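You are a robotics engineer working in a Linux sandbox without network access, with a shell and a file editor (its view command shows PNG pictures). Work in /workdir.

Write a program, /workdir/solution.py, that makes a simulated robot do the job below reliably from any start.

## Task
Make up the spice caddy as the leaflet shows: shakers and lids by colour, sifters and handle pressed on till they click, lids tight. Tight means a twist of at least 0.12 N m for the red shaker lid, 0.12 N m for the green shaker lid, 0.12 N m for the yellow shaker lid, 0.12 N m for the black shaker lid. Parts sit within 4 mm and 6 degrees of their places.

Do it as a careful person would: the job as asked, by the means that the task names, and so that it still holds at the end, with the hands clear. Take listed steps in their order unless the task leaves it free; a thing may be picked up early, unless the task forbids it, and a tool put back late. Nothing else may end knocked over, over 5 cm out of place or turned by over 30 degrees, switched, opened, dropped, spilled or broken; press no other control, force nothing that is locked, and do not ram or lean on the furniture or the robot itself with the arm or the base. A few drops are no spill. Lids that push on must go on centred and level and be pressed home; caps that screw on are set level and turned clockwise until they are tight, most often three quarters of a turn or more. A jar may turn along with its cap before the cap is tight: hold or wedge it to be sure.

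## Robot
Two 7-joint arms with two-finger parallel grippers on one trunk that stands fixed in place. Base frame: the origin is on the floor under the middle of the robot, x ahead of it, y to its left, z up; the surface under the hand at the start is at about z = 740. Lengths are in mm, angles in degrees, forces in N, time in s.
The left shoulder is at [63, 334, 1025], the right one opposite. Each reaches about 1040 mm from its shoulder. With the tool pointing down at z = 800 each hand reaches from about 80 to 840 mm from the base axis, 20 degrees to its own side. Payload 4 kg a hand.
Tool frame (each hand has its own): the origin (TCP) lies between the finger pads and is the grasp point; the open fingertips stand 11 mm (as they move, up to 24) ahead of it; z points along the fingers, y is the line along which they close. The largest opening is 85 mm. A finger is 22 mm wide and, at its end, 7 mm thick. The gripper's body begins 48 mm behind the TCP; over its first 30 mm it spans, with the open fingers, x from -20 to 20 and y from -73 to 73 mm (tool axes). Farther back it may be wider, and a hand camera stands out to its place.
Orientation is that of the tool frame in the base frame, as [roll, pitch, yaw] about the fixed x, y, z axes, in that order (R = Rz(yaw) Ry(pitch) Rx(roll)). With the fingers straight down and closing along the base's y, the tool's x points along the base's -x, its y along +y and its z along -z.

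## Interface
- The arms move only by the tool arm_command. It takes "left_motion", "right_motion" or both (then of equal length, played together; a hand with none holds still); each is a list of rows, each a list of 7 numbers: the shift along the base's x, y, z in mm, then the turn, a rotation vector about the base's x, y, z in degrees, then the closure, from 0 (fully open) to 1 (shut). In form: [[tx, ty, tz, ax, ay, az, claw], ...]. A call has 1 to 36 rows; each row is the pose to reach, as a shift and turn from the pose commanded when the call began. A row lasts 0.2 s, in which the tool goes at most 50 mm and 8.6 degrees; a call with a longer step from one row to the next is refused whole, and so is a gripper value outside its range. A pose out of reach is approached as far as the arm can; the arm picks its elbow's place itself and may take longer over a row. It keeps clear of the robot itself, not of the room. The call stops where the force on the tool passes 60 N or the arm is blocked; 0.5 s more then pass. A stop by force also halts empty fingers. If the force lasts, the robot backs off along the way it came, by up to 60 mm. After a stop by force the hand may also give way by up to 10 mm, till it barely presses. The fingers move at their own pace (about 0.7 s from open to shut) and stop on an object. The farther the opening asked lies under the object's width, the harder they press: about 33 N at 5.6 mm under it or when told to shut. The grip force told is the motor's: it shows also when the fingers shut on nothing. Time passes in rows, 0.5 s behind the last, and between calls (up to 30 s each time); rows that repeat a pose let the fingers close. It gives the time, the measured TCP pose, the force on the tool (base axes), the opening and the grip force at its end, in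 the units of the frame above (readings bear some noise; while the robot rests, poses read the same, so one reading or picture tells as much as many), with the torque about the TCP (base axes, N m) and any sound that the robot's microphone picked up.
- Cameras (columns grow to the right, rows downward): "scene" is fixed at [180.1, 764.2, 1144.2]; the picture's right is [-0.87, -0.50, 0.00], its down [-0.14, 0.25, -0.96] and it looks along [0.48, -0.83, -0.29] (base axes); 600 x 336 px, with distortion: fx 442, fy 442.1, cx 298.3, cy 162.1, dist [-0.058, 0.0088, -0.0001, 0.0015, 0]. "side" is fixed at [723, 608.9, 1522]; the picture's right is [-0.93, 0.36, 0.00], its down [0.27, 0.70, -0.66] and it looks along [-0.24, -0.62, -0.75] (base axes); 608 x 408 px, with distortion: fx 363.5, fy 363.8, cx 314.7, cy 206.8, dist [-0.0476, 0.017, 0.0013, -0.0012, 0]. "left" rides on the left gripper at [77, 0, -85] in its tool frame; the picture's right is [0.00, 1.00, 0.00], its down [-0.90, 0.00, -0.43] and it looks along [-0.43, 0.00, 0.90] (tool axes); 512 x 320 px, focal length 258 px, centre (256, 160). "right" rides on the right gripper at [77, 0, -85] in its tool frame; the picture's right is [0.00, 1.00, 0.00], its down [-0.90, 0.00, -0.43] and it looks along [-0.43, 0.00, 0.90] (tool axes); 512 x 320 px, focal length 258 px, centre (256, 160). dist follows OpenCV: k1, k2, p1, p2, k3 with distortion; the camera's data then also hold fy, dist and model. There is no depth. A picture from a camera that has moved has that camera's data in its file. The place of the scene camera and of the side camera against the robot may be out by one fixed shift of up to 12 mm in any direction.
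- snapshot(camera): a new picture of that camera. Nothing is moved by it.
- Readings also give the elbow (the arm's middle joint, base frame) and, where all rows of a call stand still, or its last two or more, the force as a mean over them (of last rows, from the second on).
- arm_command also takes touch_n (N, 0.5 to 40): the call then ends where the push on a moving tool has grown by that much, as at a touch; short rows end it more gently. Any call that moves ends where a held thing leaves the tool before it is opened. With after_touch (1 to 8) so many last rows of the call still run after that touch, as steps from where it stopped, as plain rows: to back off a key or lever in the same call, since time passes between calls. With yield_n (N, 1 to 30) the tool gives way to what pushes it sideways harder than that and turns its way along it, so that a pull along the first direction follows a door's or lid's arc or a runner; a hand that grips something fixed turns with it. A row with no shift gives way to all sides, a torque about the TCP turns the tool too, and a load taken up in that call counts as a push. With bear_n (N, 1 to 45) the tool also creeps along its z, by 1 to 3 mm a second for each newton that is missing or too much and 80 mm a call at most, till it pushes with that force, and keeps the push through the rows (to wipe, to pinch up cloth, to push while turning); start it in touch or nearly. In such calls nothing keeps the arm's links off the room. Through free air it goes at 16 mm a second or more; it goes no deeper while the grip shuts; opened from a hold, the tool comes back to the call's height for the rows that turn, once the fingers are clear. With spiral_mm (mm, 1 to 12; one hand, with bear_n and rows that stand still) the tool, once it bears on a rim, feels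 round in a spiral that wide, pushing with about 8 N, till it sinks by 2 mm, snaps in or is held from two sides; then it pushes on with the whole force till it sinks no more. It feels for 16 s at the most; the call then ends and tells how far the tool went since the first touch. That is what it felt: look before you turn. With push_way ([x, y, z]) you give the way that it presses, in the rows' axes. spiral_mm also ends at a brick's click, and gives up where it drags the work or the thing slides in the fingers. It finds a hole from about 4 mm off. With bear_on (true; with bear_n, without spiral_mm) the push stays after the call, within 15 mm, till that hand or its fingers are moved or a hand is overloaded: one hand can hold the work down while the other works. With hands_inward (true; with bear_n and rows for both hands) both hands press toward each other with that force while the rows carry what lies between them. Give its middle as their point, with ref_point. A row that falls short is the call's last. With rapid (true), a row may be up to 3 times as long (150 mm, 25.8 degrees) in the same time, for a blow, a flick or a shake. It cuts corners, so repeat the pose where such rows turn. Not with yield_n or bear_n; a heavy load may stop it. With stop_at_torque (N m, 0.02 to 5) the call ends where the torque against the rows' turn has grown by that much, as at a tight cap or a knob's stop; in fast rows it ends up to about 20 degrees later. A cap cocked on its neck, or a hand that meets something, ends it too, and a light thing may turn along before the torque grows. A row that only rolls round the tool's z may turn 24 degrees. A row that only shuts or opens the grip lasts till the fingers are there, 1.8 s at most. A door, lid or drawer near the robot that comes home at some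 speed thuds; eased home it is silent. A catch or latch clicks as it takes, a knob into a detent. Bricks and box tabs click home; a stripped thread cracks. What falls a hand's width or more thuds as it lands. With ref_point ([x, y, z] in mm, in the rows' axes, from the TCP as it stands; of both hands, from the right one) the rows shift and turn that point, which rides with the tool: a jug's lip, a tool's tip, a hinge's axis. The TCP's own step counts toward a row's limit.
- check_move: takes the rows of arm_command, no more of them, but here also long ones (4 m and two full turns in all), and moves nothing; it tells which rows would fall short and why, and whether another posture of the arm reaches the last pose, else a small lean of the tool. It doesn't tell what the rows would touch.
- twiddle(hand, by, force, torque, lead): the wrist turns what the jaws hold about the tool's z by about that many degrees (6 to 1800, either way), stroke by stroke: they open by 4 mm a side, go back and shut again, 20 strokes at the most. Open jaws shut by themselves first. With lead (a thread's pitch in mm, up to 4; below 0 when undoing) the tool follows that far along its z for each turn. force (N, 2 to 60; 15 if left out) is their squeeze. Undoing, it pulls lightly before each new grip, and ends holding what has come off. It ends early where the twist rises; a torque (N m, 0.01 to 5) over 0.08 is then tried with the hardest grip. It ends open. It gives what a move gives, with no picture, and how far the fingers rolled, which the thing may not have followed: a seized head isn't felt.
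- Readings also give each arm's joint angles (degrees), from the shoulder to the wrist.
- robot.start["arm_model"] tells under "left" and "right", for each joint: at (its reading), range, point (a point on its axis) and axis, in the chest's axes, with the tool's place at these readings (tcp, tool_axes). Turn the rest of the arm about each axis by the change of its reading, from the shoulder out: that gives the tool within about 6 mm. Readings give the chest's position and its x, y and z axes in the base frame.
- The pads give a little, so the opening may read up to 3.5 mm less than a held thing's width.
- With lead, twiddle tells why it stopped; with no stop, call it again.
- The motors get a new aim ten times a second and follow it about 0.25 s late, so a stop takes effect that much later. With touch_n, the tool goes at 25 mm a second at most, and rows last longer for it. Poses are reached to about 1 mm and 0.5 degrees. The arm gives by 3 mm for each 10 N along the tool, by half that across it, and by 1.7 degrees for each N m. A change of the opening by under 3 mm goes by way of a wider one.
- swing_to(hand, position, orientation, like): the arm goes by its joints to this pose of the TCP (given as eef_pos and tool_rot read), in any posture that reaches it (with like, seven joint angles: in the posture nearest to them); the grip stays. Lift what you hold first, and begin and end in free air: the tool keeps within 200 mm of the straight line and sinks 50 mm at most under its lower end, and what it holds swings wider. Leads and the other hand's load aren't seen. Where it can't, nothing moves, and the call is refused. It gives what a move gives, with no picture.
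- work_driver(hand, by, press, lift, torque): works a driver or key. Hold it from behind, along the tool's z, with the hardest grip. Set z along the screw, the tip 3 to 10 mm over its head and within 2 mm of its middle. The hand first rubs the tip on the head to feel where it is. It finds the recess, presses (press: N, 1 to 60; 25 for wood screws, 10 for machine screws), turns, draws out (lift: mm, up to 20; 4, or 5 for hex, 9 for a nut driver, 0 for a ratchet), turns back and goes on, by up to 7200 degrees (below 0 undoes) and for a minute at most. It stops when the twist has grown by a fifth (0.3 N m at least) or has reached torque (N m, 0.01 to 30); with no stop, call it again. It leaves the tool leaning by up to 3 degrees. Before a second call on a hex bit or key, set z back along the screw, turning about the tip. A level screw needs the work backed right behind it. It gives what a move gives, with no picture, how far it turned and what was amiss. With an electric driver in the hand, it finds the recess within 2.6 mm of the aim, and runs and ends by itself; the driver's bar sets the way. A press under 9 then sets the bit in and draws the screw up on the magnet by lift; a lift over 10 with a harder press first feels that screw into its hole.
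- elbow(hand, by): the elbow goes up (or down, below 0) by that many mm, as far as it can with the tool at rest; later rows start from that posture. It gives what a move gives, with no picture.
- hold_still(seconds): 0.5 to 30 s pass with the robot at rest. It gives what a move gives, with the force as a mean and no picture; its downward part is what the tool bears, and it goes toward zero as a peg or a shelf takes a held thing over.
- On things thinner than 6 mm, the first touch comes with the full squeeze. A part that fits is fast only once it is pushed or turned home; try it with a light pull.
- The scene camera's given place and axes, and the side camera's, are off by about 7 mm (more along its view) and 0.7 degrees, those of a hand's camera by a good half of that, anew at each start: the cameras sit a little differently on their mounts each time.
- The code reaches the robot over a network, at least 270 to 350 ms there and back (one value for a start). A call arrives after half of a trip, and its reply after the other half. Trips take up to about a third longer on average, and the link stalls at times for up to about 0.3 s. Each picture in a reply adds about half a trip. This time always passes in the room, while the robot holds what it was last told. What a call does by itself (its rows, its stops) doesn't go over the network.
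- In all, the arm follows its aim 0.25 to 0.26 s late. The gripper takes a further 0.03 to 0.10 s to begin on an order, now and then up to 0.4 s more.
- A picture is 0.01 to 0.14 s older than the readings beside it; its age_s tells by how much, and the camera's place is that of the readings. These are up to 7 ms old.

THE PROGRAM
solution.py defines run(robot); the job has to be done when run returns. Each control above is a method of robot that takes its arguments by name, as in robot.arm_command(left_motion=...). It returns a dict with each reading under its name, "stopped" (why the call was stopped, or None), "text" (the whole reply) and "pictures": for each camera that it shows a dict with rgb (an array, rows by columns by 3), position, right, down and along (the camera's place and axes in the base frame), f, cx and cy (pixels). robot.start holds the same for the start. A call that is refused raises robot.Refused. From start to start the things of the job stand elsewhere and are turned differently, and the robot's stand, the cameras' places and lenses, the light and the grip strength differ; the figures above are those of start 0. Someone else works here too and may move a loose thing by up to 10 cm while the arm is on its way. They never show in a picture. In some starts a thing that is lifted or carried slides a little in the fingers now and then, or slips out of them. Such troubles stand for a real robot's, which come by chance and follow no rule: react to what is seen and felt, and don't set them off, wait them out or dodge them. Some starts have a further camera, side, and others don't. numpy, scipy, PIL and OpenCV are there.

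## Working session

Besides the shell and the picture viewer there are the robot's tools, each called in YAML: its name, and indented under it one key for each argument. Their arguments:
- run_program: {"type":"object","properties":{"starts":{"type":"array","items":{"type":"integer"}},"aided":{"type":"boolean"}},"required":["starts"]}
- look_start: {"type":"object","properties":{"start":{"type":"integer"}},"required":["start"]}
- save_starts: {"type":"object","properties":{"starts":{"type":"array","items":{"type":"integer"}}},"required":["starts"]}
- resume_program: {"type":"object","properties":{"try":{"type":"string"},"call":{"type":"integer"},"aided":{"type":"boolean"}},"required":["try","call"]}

Start 0 reads:
t: 0.0
left_eef_pos: [373.9, 40.9, 1019.0]
left_tool_rot: [-180.0, 0.0, 180.0]
left_contact_force: [-0.1, -0.2, -0.5]
left_ft_torque: [0.0, -0.02, 0.02]
left_grip_width: 85.4
left_grasp_force: 0.1
left_joint angles: [38.7, 17.9, -5.2, 90.2, 1.7, 72.0, 135.9]
left_elbow: [161.8, 253.7, 1427.3]
right_eef_pos: [427.8, -335.4, 1061.7]
right_tool_rot: [-180.0, 0.1, -180.0]
right_contact_force: [-0.5, 0.4, 0.1]
right_ft_torque: [0.01, 0.01, -0.02]
right_grip_width: 85.2
right_grasp_force: 0.0
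right_joint angles: [120.6, -41.1, 77.0, 96.1, 40.0, 93.8, 135.6]
right_elbow: [204.6, -560.6, 1344.7]
chest position: [-0.1, -0.0, 1024.9]
chest axes: [[1.0, 0.0004, 0.0], [-0.0004, 1.0, 0.0], [0.0, 0.0, 1.0]]
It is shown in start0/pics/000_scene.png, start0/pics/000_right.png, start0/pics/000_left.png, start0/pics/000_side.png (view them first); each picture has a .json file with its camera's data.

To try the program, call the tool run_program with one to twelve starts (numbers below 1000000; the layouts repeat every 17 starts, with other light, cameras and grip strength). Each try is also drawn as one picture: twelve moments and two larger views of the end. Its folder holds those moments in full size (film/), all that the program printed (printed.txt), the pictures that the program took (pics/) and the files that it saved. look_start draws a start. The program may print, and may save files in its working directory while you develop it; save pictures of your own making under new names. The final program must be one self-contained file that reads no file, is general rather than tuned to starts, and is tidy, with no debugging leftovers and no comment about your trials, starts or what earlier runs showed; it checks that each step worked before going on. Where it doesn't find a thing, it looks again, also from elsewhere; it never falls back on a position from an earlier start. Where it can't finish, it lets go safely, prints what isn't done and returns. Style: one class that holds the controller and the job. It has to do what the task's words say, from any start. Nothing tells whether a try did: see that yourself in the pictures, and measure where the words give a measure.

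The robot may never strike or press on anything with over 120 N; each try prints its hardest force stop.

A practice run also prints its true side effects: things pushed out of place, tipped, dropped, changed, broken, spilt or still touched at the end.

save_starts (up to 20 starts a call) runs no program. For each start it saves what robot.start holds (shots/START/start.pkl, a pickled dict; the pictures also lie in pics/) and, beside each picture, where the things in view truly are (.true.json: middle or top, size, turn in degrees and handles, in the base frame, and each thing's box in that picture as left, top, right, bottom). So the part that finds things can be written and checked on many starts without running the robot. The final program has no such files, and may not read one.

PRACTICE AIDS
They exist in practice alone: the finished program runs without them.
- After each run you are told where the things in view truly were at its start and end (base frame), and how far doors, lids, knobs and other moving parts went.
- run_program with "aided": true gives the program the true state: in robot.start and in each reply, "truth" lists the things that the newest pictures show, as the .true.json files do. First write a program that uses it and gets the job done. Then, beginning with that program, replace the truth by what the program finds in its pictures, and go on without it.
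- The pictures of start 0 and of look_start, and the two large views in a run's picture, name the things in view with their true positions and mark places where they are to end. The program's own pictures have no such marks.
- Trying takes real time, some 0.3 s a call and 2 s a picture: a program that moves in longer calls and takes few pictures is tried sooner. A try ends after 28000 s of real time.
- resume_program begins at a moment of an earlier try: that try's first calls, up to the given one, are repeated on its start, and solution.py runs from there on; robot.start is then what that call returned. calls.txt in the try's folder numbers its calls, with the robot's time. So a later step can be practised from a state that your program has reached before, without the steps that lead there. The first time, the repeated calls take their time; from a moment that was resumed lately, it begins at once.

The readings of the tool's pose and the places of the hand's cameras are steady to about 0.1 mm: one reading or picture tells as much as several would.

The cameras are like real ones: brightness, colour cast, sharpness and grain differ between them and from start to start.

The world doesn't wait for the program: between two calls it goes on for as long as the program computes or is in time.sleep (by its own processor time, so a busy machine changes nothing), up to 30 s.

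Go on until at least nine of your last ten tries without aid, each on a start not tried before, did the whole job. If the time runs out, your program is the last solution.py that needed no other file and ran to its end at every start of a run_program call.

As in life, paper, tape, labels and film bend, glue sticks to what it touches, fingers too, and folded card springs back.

```bash
cd /workdir; ls -laR . | head -50; cat start0/pics/*.json; nproc; free -g; python3 -V; pip list 2>/dev/null
```

```text
.:
total 16
drwxr-xr-x  4 agent agent 4096 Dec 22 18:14 .
drwxr-xr-x 22 root  root  4096 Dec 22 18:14 ..
drwxr-xr-x  2 agent agent 4096 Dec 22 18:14 pics
drwxr-xr-x  3 agent agent 4096 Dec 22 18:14 start0

./pics:
total 8
drwxr-xr-x 2 agent agent 4096 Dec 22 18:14 .
drwxr-xr-x 4 agent agent 4096 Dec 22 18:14 ..

./start0:
total 12
drwxr-xr-x 3 agent agent 4096 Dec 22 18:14 .
drwxr-xr-x 4 agent agent 4096 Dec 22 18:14 ..
drwxr-xr-x 2 agent agent 4096 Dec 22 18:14 pics

./start0/pics:
total 988
drwxr-xr-x 2 agent agent   4096 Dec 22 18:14 .
drwxr-xr-x 3 agent agent   4096 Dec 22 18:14 ..
-rw-r--r-- 1 agent agent    190 Jan  1  1970 000_left.json
-rw-r--r-- 1 agent agent 192210 Jan  1  1970 000_left.png
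-rw-r--r-- 1 agent agent    193 Jan  1  1970 000_right.json
-rw-r--r-- 1 agent agent 198637 Jan  1  1970 000_right.png
-rw-r--r-- 1 agent agent    275 Jan  1  1970 000_scene.json
-rw-r--r-- 1 agent agent 264288 Jan  1  1970 000_scene.png
-rw-r--r-- 1 agent agent    272 Jan  1  1970 000_side.json
-rw-r--r-- 1 agent agent 327342 Jan  1  1970 000_side.png
{"position": [296.9, 42.1, 1103.8], "right": [-0.0003, 1.0, -0.0016], "down": [0.9028, 0.0009, 0.43], "along": [0.43, -0.0014, -0.9028], "f": 257.5, "cx": 256.0, "cy": 160.0, "age_s": 0.093}{"position": [352.5, -335.6, 1146.2], "right": [0.0008, 1.0, -0.0016], "down": [0.9024, -0.0, 0.4309], "along": [0.4309, -0.0018, -0.9024], "f": 257.5, "cx": 256.0, "cy": 160.0, "age_s": 0.083}{"position": [180.1, 764.2, 1144.2], "right": [-0.8665, -0.4993, 0.0], "down": [-0.1431, 0.2483, -0.9581], "along": [0.4783, -0.8301, -0.2865], "f": 442.0, "cx": 298.3, "cy": 162.1, "fy": 442.1, "dist": [-0.058, 0.0088, -0.0001, 0.0015, 0], "model": "radial", "age_s": 0.099}{"position": [723.0, 608.9, 1522.0], "right": [-0.9334, 0.3589, 0.0], "down": [0.2699, 0.7018, -0.6592], "along": [-0.2366, -0.6153, -0.7519], "f": 363.5, "cx": 314.7, "cy": 206.8, "fy": 363.8, "dist": [-0.0476, 0.017, 0.0013, -0.0012, 0], "model": "radial", "age_s": 0.1}2
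               total        used        free      shared  buff/cache   available
Mem:               3           0           3           0           0           3
Swap:              0           0           0
Python 3.13.15
```

View /workdir/start0/pics/000_scene.png

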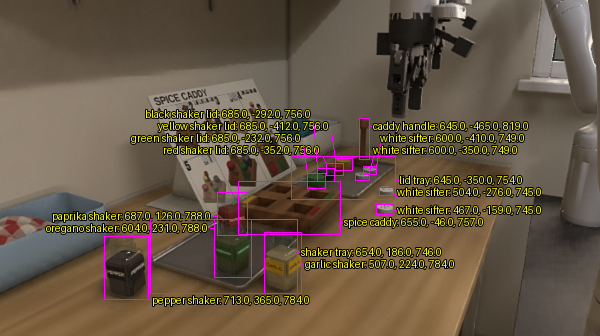

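View /workdir/start0/pics/000_right.png

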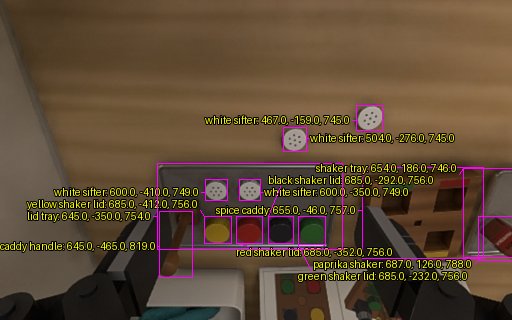

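View /workdir/start0/pics/000_left.png

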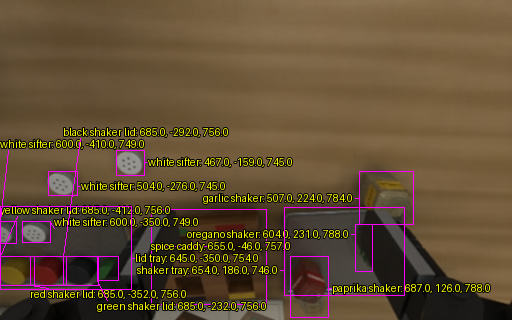

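View /workdir/start0/pics/000_side.png

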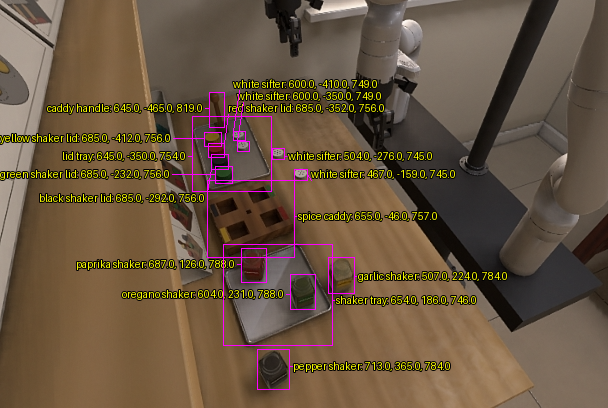

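save_starts:
  starts: [0,1,2,3,4,5,6,7,8,9,10,11,12,13,14,15,16]

```text
shots/0: start.pkl, pics/000_scene.true.json, pics/000_right.true.json, pics/000_left.true.json, pics/000_side.true.json
shots/1: start.pkl, pics/000_scene.true.json, pics/000_right.true.json, pics/000_left.true.json, pics/000_side.true.json
shots/2: start.pkl, pics/000_scene.true.json, pics/000_right.true.json, pics/000_left.true.json, pics/000_side.true.json
shots/3: start.pkl, pics/000_scene.true.json, pics/000_right.true.json, pics/000_left.true.json, pics/000_side.true.json
shots/4: start.pkl, pics/000_scene.true.json, pics/000_right.true.json, pics/000_left.true.json, pics/000_side.true.json
shots/5: start.pkl, pics/000_scene.true.json, pics/000_right.true.json, pics/000_left.true.json, pics/000_side.true.json
shots/6: start.pkl, pics/000_scene.true.json, pics/000_right.true.json, pics/000_left.true.json, pics/000_side.true.json
shots/7: start.pkl, pics/000_scene.true.json, pics/000_right.true.json, pics/000_left.true.json, pics/000_side.true.json
shots/8: start.pkl, pics/000_scene.true.json, pics/000_right.true.json, pics/000_left.true.json, pics/000_side.true.json
shots/9: start.pkl, pics/000_scene.true.json, pics/000_right.true.json, pics/000_left.true.json, pics/000_side.true.json
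shots/10: start.pkl, pics/000_scene.true.json, pics/000_right.true.json, pics/000_left.true.json, pics/000_side.true.json
shots/11: start.pkl, pics/000_scene.true.json, pics/000_right.true.json, pics/000_left.true.json, pics/000_side.true.json
shots/12: start.pkl, pics/000_scene.true.json, pics/000_right.true.json, pics/000_left.true.json, pics/000_side.true.json
shots/13: start.pkl, pics/000_scene.true.json, pics/000_right.true.json, pics/000_left.true.json, pics/000_side.true.json
shots/14: start.pkl, pics/000_scene.true.json, pics/000_right.true.json, pics/000_left.true.json, pics/000_side.true.json
shots/15: start.pkl, pics/000_scene.true.json, pics/000_right.true.json, pics/000_left.true.json, pics/000_side.true.json
shots/16: start.pkl, pics/000_scene.true.json, pics/000_right.true.json, pics/000_left.true.json, pics/000_side.true.json
```

```bash
cd /workdir; ls -R shots/0; cat shots/0/pics/000_side.true.json; echo; python3 -c "
import pickle
d=pickle.load(open('shots/0/start.pkl','rb'))
for k,v in d.items():
    if k=='pictures':
        for c,p in v.items(): print(c,{a:(b.shape if a=='rgb' else b) for a,b in p.items()})
    else: print(k,v)
"; python3 -c "
import numpy, scipy, cv2, PIL; print(numpy.__version__, scipy.__version__, cv2.__version__, PIL.__version__)
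import importlib.metadata as m
print([d.name for d in m.distributions()])"; which gcc g++ cc
```

```text
shots/0:
pics
start.pkl

shots/0/pics:
000_left.json
000_left.png
000_left.true.json
000_right.json
000_right.png
000_right.true.json
000_scene.json
000_scene.png
000_scene.true.json
000_side.json
000_side.png
000_side.true.json
{"time_s": 0.0, "things": [{"name": "spice caddy", "centre": [655.0, -46.0, 757.0], "size": [180.0, 180.0, 34.0], "yaw": -85.0, "tilt": 0, "foot_top_z": [740.0, 774.0], "box": [207, 180, 294, 257]}, {"name": "paprika shaker", "centre": [687.0, 126.0, 788.0], "size": [46.0, 46.0, 88.0], "yaw": -116.0, "tilt": 0, "foot_top_z": [744.0, 832.0], "box": [241, 248, 266, 282]}, {"name": "oregano shaker", "centre": [604.0, 231.0, 788.0], "size": [46.0, 46.0, 88.0], "yaw": -91.0, "tilt": 0, "foot_top_z": [744.0, 832.0], "box": [290, 274, 315, 309]}, {"name": "garlic shaker", "centre": [507.0, 224.0, 784.0], "size": [46.0, 46.0, 88.0], "yaw": 86.0, "tilt": 0, "foot_top_z": [740.0, 828.0], "box": [328, 257, 354, 293]}, {"name": "pepper shaker", "centre": [713.0, 365.0, 784.0], "size": [46.0, 46.0, 88.0], "yaw": -168.0, "tilt": 0, "foot_top_z": [740.0, 828.0], "box": [257, 349, 289, 389]}, {"name": "white sifter", "centre": [467.0, -159.0, 745.0], "size": [38.0, 38.0, 11.0], "yaw": 53.0, "tilt": 0, "foot_top_z": [740.0, 751.0], "box": [294, 169, 307, 180]}, {"name": "red shaker lid", "centre": [685.0, -352.0, 756.0], "size": [47.0, 47.0, 25.0], "yaw": 90.0, "tilt": 0, "foot_top_z": [744.0, 769.0], "box": [208, 143, 224, 157]}, {"name": "white sifter", "centre": [504.0, -276.0, 745.0], "size": [38.0, 38.0, 11.0], "yaw": 70.0, "tilt": 0, "foot_top_z": [740.0, 751.0], "box": [272, 148, 284, 159]}, {"name": "green shaker lid", "centre": [685.0, -232.0, 756.0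], "size": [47.0, 47.0, 25.0], "yaw": 90.0, "tilt": 0, "foot_top_z": [744.0, 769.0], "box": [215, 166, 232, 183]}, {"name": "white sifter", "centre": [600.0, -350.0, 749.0], "size": [38.0, 38.0, 11.0], "yaw": 90.0, "tilt": 0, "foot_top_z": [744.0, 755.0], "box": [237, 141, 249, 151]}, {"name": "yellow shaker lid", "centre": [685.0, -412.0, 756.0], "size": [47.0, 47.0, 25.0], "yaw": 90.0, "tilt": 0, "foot_top_z": [744.0, 769.0], "box": [204, 132, 221, 146]}, {"name": "white sifter", "centre": [600.0, -410.0, 749.0], "size": [38.0, 38.0, 11.0], "yaw": 90.0, "tilt": 0, "foot_top_z": [744.0, 755.0], "box": [233, 131, 245, 140]}, {"name": "black shaker lid", "centre": [685.0, -292.0, 756.0], "size": [47.0, 47.0, 25.0], "yaw": 90.0, "tilt": 0, "foot_top_z": [744.0, 769.0], "box": [211, 154, 228, 169]}, {"name": "caddy handle", "centre": [645.0, -465.0, 819.0], "size": [30.0, 30.0, 145.0], "yaw": 90.0, "tilt": 0, "foot_top_z": [747.0, 892.0], "box": [209, 92, 224, 127]}, {"name": "lid tray", "centre": [645.0, -350.0, 754.0], "size": [320.0, 190.0, 28.0], "yaw": -90.0, "tilt": 0, "foot_top_z": [740.0, 768.0], "box": [192, 116, 271, 191]}, {"name": "shaker tray", "centre": [654.0, 186.0, 746.0], "size": [200.0, 200.0, 12.0], "yaw": -87.0, "tilt": 0, "foot_top_z": [740.0, 752.0], "box": [223, 244, 332, 345]}]}
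stopped None
text t: 0.0
left_eef_pos: [373.9, 40.9, 1019.0]
left_tool_rot: [-180.0, 0.0, 180.0]
left_contact_force: [-0.1, -0.2, -0.5]
left_ft_torque: [0.0, -0.02, 0.02]
left_grip_width: 85.4
left_grasp_force: 0.1
left_joint angles: [38.7, 17.9, -5.2, 90.2, 1.7, 72.0, 135.9]
left_elbow: [161.8, 253.7, 1427.3]
right_eef_pos: [427.8, -335.4, 1061.7]
right_tool_rot: [-180.0, 0.1, -180.0]
right_contact_force: [-0.5, 0.4, 0.1]
right_ft_torque: [0.01, 0.01, -0.02]
right_grip_width: 85.2
right_grasp_force: 0.0
right_joint angles: [120.6, -41.1, 77.0, 96.1, 40.0, 93.8, 135.6]
right_elbow: [204.6, -560.6, 1344.7]
chest position: [-0.1, -0.0, 1024.9]
chest axes: [[1.0, 0.0004, 0.0], [-0.0004, 1.0, 0.0], [0.0, 0.0, 1.0]]
t 0.0
left_eef_pos [373.9, 40.9, 1019.0]
left_tool_rot [-180.0, 0.0, 180.0]
left_contact_force [-0.1, -0.2, -0.5]
left_ft_torque [0.0, -0.02, 0.02]
left_grip_width 85.4
left_grasp_force 0.1
left_joint angles [38.7, 17.9, -5.2, 90.2, 1.7, 72.0, 135.9]
left_elbow [161.8, 253.7, 1427.3]
right_eef_pos [427.8, -335.4, 1061.7]
right_tool_rot [-180.0, 0.1, -180.0]
right_contact_force [-0.5, 0.4, 0.1]
right_ft_torque [0.01, 0.01, -0.02]
right_grip_width 85.2
right_grasp_force 0.0
right_joint angles [120.6, -41.1, 77.0, 96.1, 40.0, 93.8, 135.6]
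right_elbow [204.6, -560.6, 1344.7]
chest position [-0.1, -0.0, 1024.9]
chest axes [[1.0, 0.0004, 0.0], [-0.0004, 1.0, 0.0], [0.0, 0.0, 1.0]]
scene {'position': array([ 180.1,  764.2, 1144.2]), 'right': array([-0.8665, -0.4993,  0.    ]), 'down': array([-0.1431,  0.2483, -0.9581]), 'along': array([ 0.4783, -0.8301, -0.2865]), 'f': 442.0, 'cx': 298.3, 'cy': 162.1, 'fy': 442.1, 'dist': array([-0.058 ,  0.0088, -0.0001,  0.0015,  0.    ]), 'model': 'radial', 'age_s': 0.099, 'rgb': (336, 600, 3)}
right {'position': array([ 352.5, -335.6, 1146.2]), 'right': array([ 8.0e-04,  1.0e+00, -1.6e-03]), 'down': array([ 0.9024, -0.    ,  0.4309]), 'along': array([ 0.4309, -0.0018, -0.9024]), 'f': 257.5, 'cx': 256.0, 'cy': 160.0, 'age_s': 0.083, 'rgb': (320, 512, 3)}
left {'position': array([ 296.9,   42.1, 1103.8]), 'right': array([-3.0e-04,  1.0e+00, -1.6e-03]), 'down': array([9.028e-01, 9.000e-04, 4.300e-01]), 'along': array([ 0.43  , -0.0014, -0.9028]), 'f': 257.5, 'cx': 256.0, 'cy': 160.0, 'age_s': 0.093, 'rgb': (320, 512, 3)}
side {'position': array([ 723. ,  608.9, 1522. ]), 'right': array([-0.9334,  0.3589,  0.    ]), 'down': array([ 0.2699,  0.7018, -0.6592]), 'along': array([-0.2366, -0.6153, -0.7519]), 'f': 363.5, 'cx': 314.7, 'cy': 206.8, 'fy': 363.8, 'dist': array([-0.0476,  0.017 ,  0.0013, -0.0012,  0.    ]), 'model': 'radial', 'age_s': 0.1, 'rgb': (408, 608, 3)}
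arm_model {'left': {'at': [38.65, 17.9, -5.18, 90.16, 1.67, 72.01, 135.87], 'range': [[-175.0, 175.0], [-126.0, 126.0], [-175.0, 175.0], [2.0, 145.0], [-175.0, 175.0], [-117.0, 117.0], [-175.0, 175.0]], 'point': [[60.0, 330.0, -128.4], [63.4, 334.2, 0.0], [117.8, 298.8, 200.2], [163.9, 253.8, 400.6], [301.9, 111.2, 336.4], [374.1, 40.9, 303.7], [374.0, 40.8, 136.2]], 'axis': [[0.0, 0.0, -1.0], [0.6246, 0.7809, 0.0], [0.24, -0.192, 0.9516], [0.6892, 0.724, -0.0278], [0.683, -0.662, -0.3088], [0.696, 0.7181, 0.0], [0.0, 0.0, -1.0]], 'slides': [False, False, False, False, False, False, False], 'tcp': [374.0, 40.8, -5.8], 'tool_axes': [[-1.0, -0.0004, 0.0], [-0.0004, 1.0, 0.0], [0.0, 0.0, -1.0]]}, 'right': {'at': [120.61, -41.07, 77.02, 96.07, 39.95, 93.79, 135.57], 'range': [[-175.0, 175.0], [-126.0, 126.0], [-175.0, 175.0], [2.0, 145.0], [-175.0, 175.0], [-117.0, 117.0], [-175.0, 175.0]], 'point': [[60.0, -330.0, -128.4], [64.6, -327.3, 0.0], [140.5, -443.0, 158.6], [207.3, -558.6, 321.3], [352.2, -409.8, 339.3], [427.6, -335.7, 346.4], [427.7, -335.6, 179.0]], 'axis': [[0.0, 0.0, 1.0], [-0.8606, -0.5093, 0.0], [-0.3346, 0.5655, -0.7539], [-0.5674, 0.5178, 0.6402], [-0.7128, -0.6981, -0.0671], [-0.6997, 0.7145, -0.0006], [-0.0011, -0.0002, 1.0]], 'slides': [False, False, False, False, False, False, False], 'tcp': [427.8, -335.5, 36.9], 'tool_axes': [[-1.0, 0.0005, -0.0011], [0.0005, 1.0, 0.0002], [0.0011, 0.0002, -1.0]]}}
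2.3.5 1.16.1 4.12.0 12.3.0
['opencv-python-headless', 'PyOpenGL', 'scipy', 'pillow', 'fsspec', 'numpy', 'absl-py', 'glfw', 'mujoco', 'etils', 'typing_extensions', 'importlib_resources', 'zipp']which: no gcc in (/usr/local/sbin:/usr/local/bin:/usr/sbin:/usr/bin:/sbin:/bin)
which: no g++ in (/usr/local/sbin:/usr/local/bin:/usr/sbin:/usr/bin:/sbin:/bin)
which: no cc in (/usr/local/sbin:/usr/local/bin:/usr/sbin:/usr/bin:/sbin:/bin)
```

```bash
cd /workdir; mkdir -p v; cat > mont.py <<'E'
import sys, pickle, numpy as np, cv2
def mont(s):
    d=pickle.load(open(f'shots/{s}/start.pkl','rb'))
    ims=[]
    for c in ['scene','side','left','right']:
        im=np.zeros((410,610,3),np.uint8)
        if c in d['pictures']:
            r=d['pictures'][c]['rgb']; im[:r.shape[0],:r.shape[1]]=r[:410,:610]
        ims.append(im)
    m=np.vstack([np.hstack(ims[:2]),np.hstack(ims[2:])[:320]])
    m=cv2.resize(m,None,fx=1.5,fy=1.5,interpolation=cv2.INTER_CUBIC)
    cv2.imwrite(f'v/m{s}.png',m[...,::-1])
for s in sys.argv[1:]: mont(s)
E
python3 mont.py 0 1 2 3 4 5 6 7 8 9 10 11 12 13 14 15 16
python3 - <<'E'
import json,glob
for s in range(17):
    th={}
    for f in sorted(glob.glob(f'shots/{s}/pics/*.true.json')):
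        for t in json.load(open(f))['things']:
            th[(t['name'],tuple(t['centre']))]=t
    print('---',s)
    print('; '.join(f"{k[0].replace(' shaker','S').replace('white ','')} {[int(x) for x in k[1]]} y{int(t['yaw'])}"+(f" t{t['tilt']}" if t['tilt'] else '') + (f" {[int(x) for x in t['size']]}" if s in(1,) or 'tray' in k[0] else '') for k,t in sorted(th.items())))
E
```

```text
--- 0
blackS lid [685, -292, 756] y90; caddy handle [645, -465, 819] y90; garlicS [507, 224, 784] y86; greenS lid [685, -232, 756] y90; lid tray [645, -350, 754] y-90 [320, 190, 28]; oreganoS [604, 231, 788] y-91; paprikaS [687, 126, 788] y-116; pepperS [713, 365, 784] y-168; redS lid [685, -352, 756] y90; shaker tray [654, 186, 746] y-87 [200, 200, 12]; spice caddy [655, -46, 757] y-85; sifter [467, -159, 745] y53; sifter [504, -276, 745] y70; sifter [600, -410, 749] y90; sifter [600, -350, 749] y90; yellowS lid [685, -412, 756] y90
--- 1
blackS lid [635, -292, 756] y90 [47, 47, 25]; caddy handle [595, -465, 819] y90 [30, 30, 145]; garlicS [567, 171, 788] y-18 [46, 46, 88]; greenS lid [635, -232, 756] y90 [47, 47, 25]; lid tray [595, -350, 754] y-90 [320, 190, 28]; oreganoS [569, 264, 788] y-75 [46, 46, 88]; paprikaS [645, 149, 788] y-85 [46, 46, 88]; pepperS [735, 357, 784] y-136 [46, 46, 88]; redS lid [635, -352, 756] y90 [47, 47, 25]; shaker tray [595, 195, 746] y-88 [200, 200, 12]; spice caddy [602, -39, 757] y84 [180, 180, 34]; sifter [456, -317, 745] y12 [38, 38, 11]; sifter [538, -446, 749] y176 [38, 38, 11]; sifter [570, -214, 749] y144 [38, 38, 11]; sifter [572, -359, 749] y140 [38, 38, 11]; yellowS lid [650, -430, 756] y-92 [47, 47, 25]
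--- 2
blackS lid [688, -147, 756] y91; caddy handle [608, -393, 758] y69 t93; garlicS [482, 306, 784] y125; greenS lid [710, -77, 756] y143; lid tray [648, -206, 754] y-89 [320, 190, 28]; oreganoS [607, 402, 788] y-89; paprikaS [691, 294, 788] y-119; pepperS [672, 429, 788] y104; redS lid [688, -207, 756] y91; shaker tray [659, 358, 746] y-85 [200, 200, 12]; spice caddy [654, 76, 757] y-90; sifter [502, -56, 745] y-99; sifter [522, -146, 745] y-136; sifter [533, -226, 745] y115; sifter [604, -266, 749] y91; yellowS lid [710, -315, 756] y-121
--- 3
blackS lid [735, -242, 756] y90; caddy handle [708, -443, 757] y93 t88; garlicS [663, 215, 788] y-105; greenS lid [735, -182, 756] y90; lid tray [695, -300, 754] y-90 [320, 190, 28]; oreganoS [660, 294, 788] y-91; paprikaS [761, 204, 788] y-84; pepperS [767, 277, 788] y-145; redS lid [735, -302, 756] y90; shaker tray [711, 249, 746] y-87 [200, 200, 12]; spice caddy [705, 5, 757] y-74; sifter [530, -165, 745] y-108; sifter [569, -354, 745] y-5; sifter [650, -300, 749] y90; sifter [672, -209, 749] y-91; yellowS lid [735, -362, 756] y90
--- 4
blackS lid [735, -142, 756] y90; caddy handle [779, -326, 764] y-86 t99; garlicS [658, 294, 788] y-84; greenS lid [735, -82, 756] y90; lid tray [695, -200, 754] y-90 [320, 190, 28]; oreganoS [533, 410, 784] y-129; paprikaS [734, 328, 788] y-51; pepperS [758, 417, 788] y94; redS lid [735, -202, 756] y90; shaker tray [702, 345, 746] y-86 [200, 200, 12]; spice caddy [699, 66, 757] y-90; sifter [555, -203, 745] y107; sifter [574, -108, 745] y-74; sifter [650, -200, 749] y90; sifter [650, -80, 749] y90; yellowS lid [735, -262, 756] y90
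--- 5
blackS lid [732, -134, 756] y90; caddy handle [692, -307, 819] y90; garlicS [553, 334, 784] y-49; greenS lid [732, -74, 756] y90; lid tray [692, -192, 754] y-90 [320, 190, 28]; oreganoS [532, 429, 784] y26; paprikaS [770, 346, 788] y-76; pepperS [750, 438, 788] y-132; redS lid [732, -194, 756] y90; shaker tray [722, 374, 746] y-96 [200, 200, 12]; spice caddy [690, 122, 757] y72; sifter [546, -163, 745] y98; sifter [571, -262, 745] y-150; sifter [573, -34, 745] y-23; sifter [671, -114, 749] y-159; yellowS lid [732, -254, 756] y90
--- 6
blackS lid [764, -247, 756] y93; caddy handle [733, -421, 819] y93; garlicS [537, 170, 784] y88; greenS lid [761, -187, 756] y93; lid tray [727, -307, 754] y-87 [320, 190, 28]; oreganoS [533, 364, 784] y-64; paprikaS [723, 219, 788] y142; pepperS [802, 412, 784] y-12; redS lid [767, -307, 756] y93; shaker tray [695, 250, 746] y-90 [200, 200, 12]; spice caddy [694, 20, 757] y-99; sifter [559, -209, 745] y30; sifter [574, -365, 745] y-11; sifter [581, -301, 745] y171; sifter [676, -189, 749] y93; yellowS lid [770, -367, 756] y93
--- 7
blackS lid [744, -236, 756] y90; caddy handle [705, -410, 819] y90; garlicS [647, 202, 788] y-88; greenS lid [744, -176, 756] y90; lid tray [704, -295, 754] y-90 [320, 190, 28]; oreganoS [678, 404, 784] y140; paprikaS [753, 204, 788] y86; pepperS [852, 395, 784] y163; redS lid [744, -296, 756] y90; shaker tray [695, 250, 746] y-90 [200, 200, 12]; spice caddy [728, -10, 757] y89; sifter [533, -168, 745] y-121; sifter [549, -349, 745] y140; sifter [551, -280, 745] y179; sifter [659, -235, 749] y90; yellowS lid [744, -356, 756] y90
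--- 8
blackS lid [721, -110, 752] y138; caddy handle [595, -265, 819] y90; garlicS [572, 347, 788] y138; greenS lid [635, -32, 756] y90; lid tray [595, -150, 754] y-90 [320, 190, 28]; oreganoS [532, 529, 784] y81; paprikaS [619, 432, 788] y-136; pepperS [742, 497, 784] y140; redS lid [635, -152, 756] y90; shaker tray [595, 400, 746] y-90 [200, 200, 12]; spice caddy [596, 157, 757] y-90; sifter [463, -227, 745] y-95; sifter [550, -150, 749] y90; sifter [550, -90, 749] y90; sifter [550, -30, 749] y90; yellowS lid [635, -212, 756] y90
--- 9
blackS lid [685, -192, 756] y90; caddy handle [645, -365, 819] y90; garlicS [597, 252, 788] y-88; greenS lid [685, -132, 756] y90; lid tray [645, -250, 754] y-90 [320, 190, 28]; oreganoS [618, 327, 788] y-76; paprikaS [692, 262, 788] y101; pepperS [811, 291, 784] y-139; redS lid [685, -252, 756] y90; shaker tray [645, 300, 746] y-90 [200, 200, 12]; spice caddy [647, 29, 757] y-94; sifter [469, -91, 745] y61; sifter [502, -170, 745] y128; sifter [529, -246, 745] y-136; sifter [600, -310, 749] y90; yellowS lid [685, -312, 756] y90
--- 10
blackS lid [635, -192, 756] y90; caddy handle [595, -365, 819] y90; garlicS [578, 237, 788] y170; greenS lid [635, -132, 756] y90; lid tray [595, -250, 754] y-90 [320, 190, 28]; oreganoS [461, 359, 784] y41; paprikaS [655, 245, 788] y-84; pepperS [632, 329, 788] y-39; redS lid [719, -280, 752] y-82; shaker tray [604, 290, 746] y-87 [200, 200, 12]; spice caddy [615, 50, 757] y165; sifter [550, -250, 749] y90; sifter [550, -190, 749] y90; sifter [555, -112, 749] y0; sifter [570, -304, 749] y86; yellowS lid [635, -312, 756] y90
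--- 11
blackS lid [649, -98, 756] y95; caddy handle [625, -274, 819] y95; garlicS [570, 370, 788] y3; greenS lid [643, -39, 756] y95; lid tray [614, -160, 754] y-85 [320, 190, 28]; oreganoS [432, 392, 784] y-75; paprikaS [643, 352, 788] y-87; pepperS [643, 448, 788] y-92; redS lid [654, -158, 756] y95; shaker tray [595, 400, 746] y-90 [200, 200, 12]; spice caddy [604, 162, 757] y-69; sifter [442, -51, 745] y166; sifter [460, -181, 745] y103; sifter [564, -104, 749] y95; sifter [569, -164, 749] y95; yellowS lid [660, -218, 756] y95
--- 12
blackS lid [707, -179, 756] y92; caddy handle [672, -353, 819] y92; garlicS [494, 309, 784] y-164; greenS lid [705, -119, 756] y92; lid tray [668, -238, 754] y-88 [320, 190, 28]; oreganoS [597, 348, 788] y-94; paprikaS [667, 281, 788] y-64; pepperS [631, 467, 784] y98; redS lid [708, -239, 756] y92; shaker tray [645, 300, 746] y-90 [200, 200, 12]; spice caddy [637, 77, 757] y-92; sifter [480, -85, 745] y115; sifter [519, -275, 745] y-150; sifter [521, -371, 745] y161; sifter [622, -179, 749] y92; yellowS lid [710, -299, 756] y92
--- 13
blackS lid [701, -255, 756] y86; caddy handle [606, -520, 756] y-18 t92; garlicS [570, 180, 788] y165; greenS lid [724, -191, 756] y8; lid tray [657, -310, 754] y-94 [320, 190, 28]; oreganoS [558, 403, 784] y-28; paprikaS [688, 172, 788] y-93; pepperS [698, 267, 788] y-98; redS lid [697, -315, 756] y86; shaker tray [645, 224, 746] y-96 [200, 200, 12]; spice caddy [643, -16, 757] y-7; sifter [496, -358, 745] y55; sifter [503, -166, 745] y107; sifter [506, -248, 745] y-91; sifter [598, -391, 749] y174; yellowS lid [713, -413, 756] y171
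--- 14
blackS lid [692, -143, 756] y92; caddy handle [658, -317, 819] y92; garlicS [592, 281, 788] y-171; greenS lid [690, -83, 756] y92; lid tray [654, -202, 754] y-88 [320, 190, 28]; oreganoS [586, 363, 788] y71; paprikaS [693, 302, 788] y-87; pepperS [800, 395, 784] y8; redS lid [694, -203, 756] y92; shaker tray [645, 350, 746] y-90 [200, 200, 12]; spice caddy [641, 118, 757] y-176; sifter [465, -59, 745] y159; sifter [600, -202, 749] y-13; sifter [607, -144, 749] y92; sifter [611, -263, 749] y92; yellowS lid [723, -285, 756] y172
--- 15
blackS lid [756, -243, 752] y-46; caddy handle [595, -415, 819] y90; garlicS [555, 209, 788] y-89; greenS lid [663, -225, 756] y-96; lid tray [595, -300, 754] y-90 [320, 190, 28]; oreganoS [473, 248, 784] y-35; paprikaS [640, 207, 788] y56; pepperS [655, 322, 788] y-63; redS lid [635, -302, 756] y90; shaker tray [604, 256, 746] y-91 [200, 200, 12]; spice caddy [604, 10, 757] y-99; sifter [550, -300, 749] y90; sifter [550, -240, 749] y90; sifter [550, -180, 749] y90; sifter [561, -355, 749] y-99; yellowS lid [658, -389, 756] y-120
--- 16
blackS lid [739, -162, 752] y75; caddy handle [567, -344, 762] y25 t97; garlicS [547, 302, 788] y-88; greenS lid [623, -75, 756] y27; lid tray [595, -200, 754] y-90 [320, 190, 28]; oreganoS [548, 371, 788] y-92; paprikaS [660, 283, 788] y2; pepperS [629, 367, 788] y-65; redS lid [635, -202, 756] y90; shaker tray [595, 350, 746] y-90 [200, 200, 12]; spice caddy [571, 108, 757] y140; sifter [550, -260, 749] y90; sifter [550, -200, 749] y90; sifter [550, -140, 749] y90; sifter [550, -80, 749] y90; yellowS lid [635, -262, 756] y90
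```

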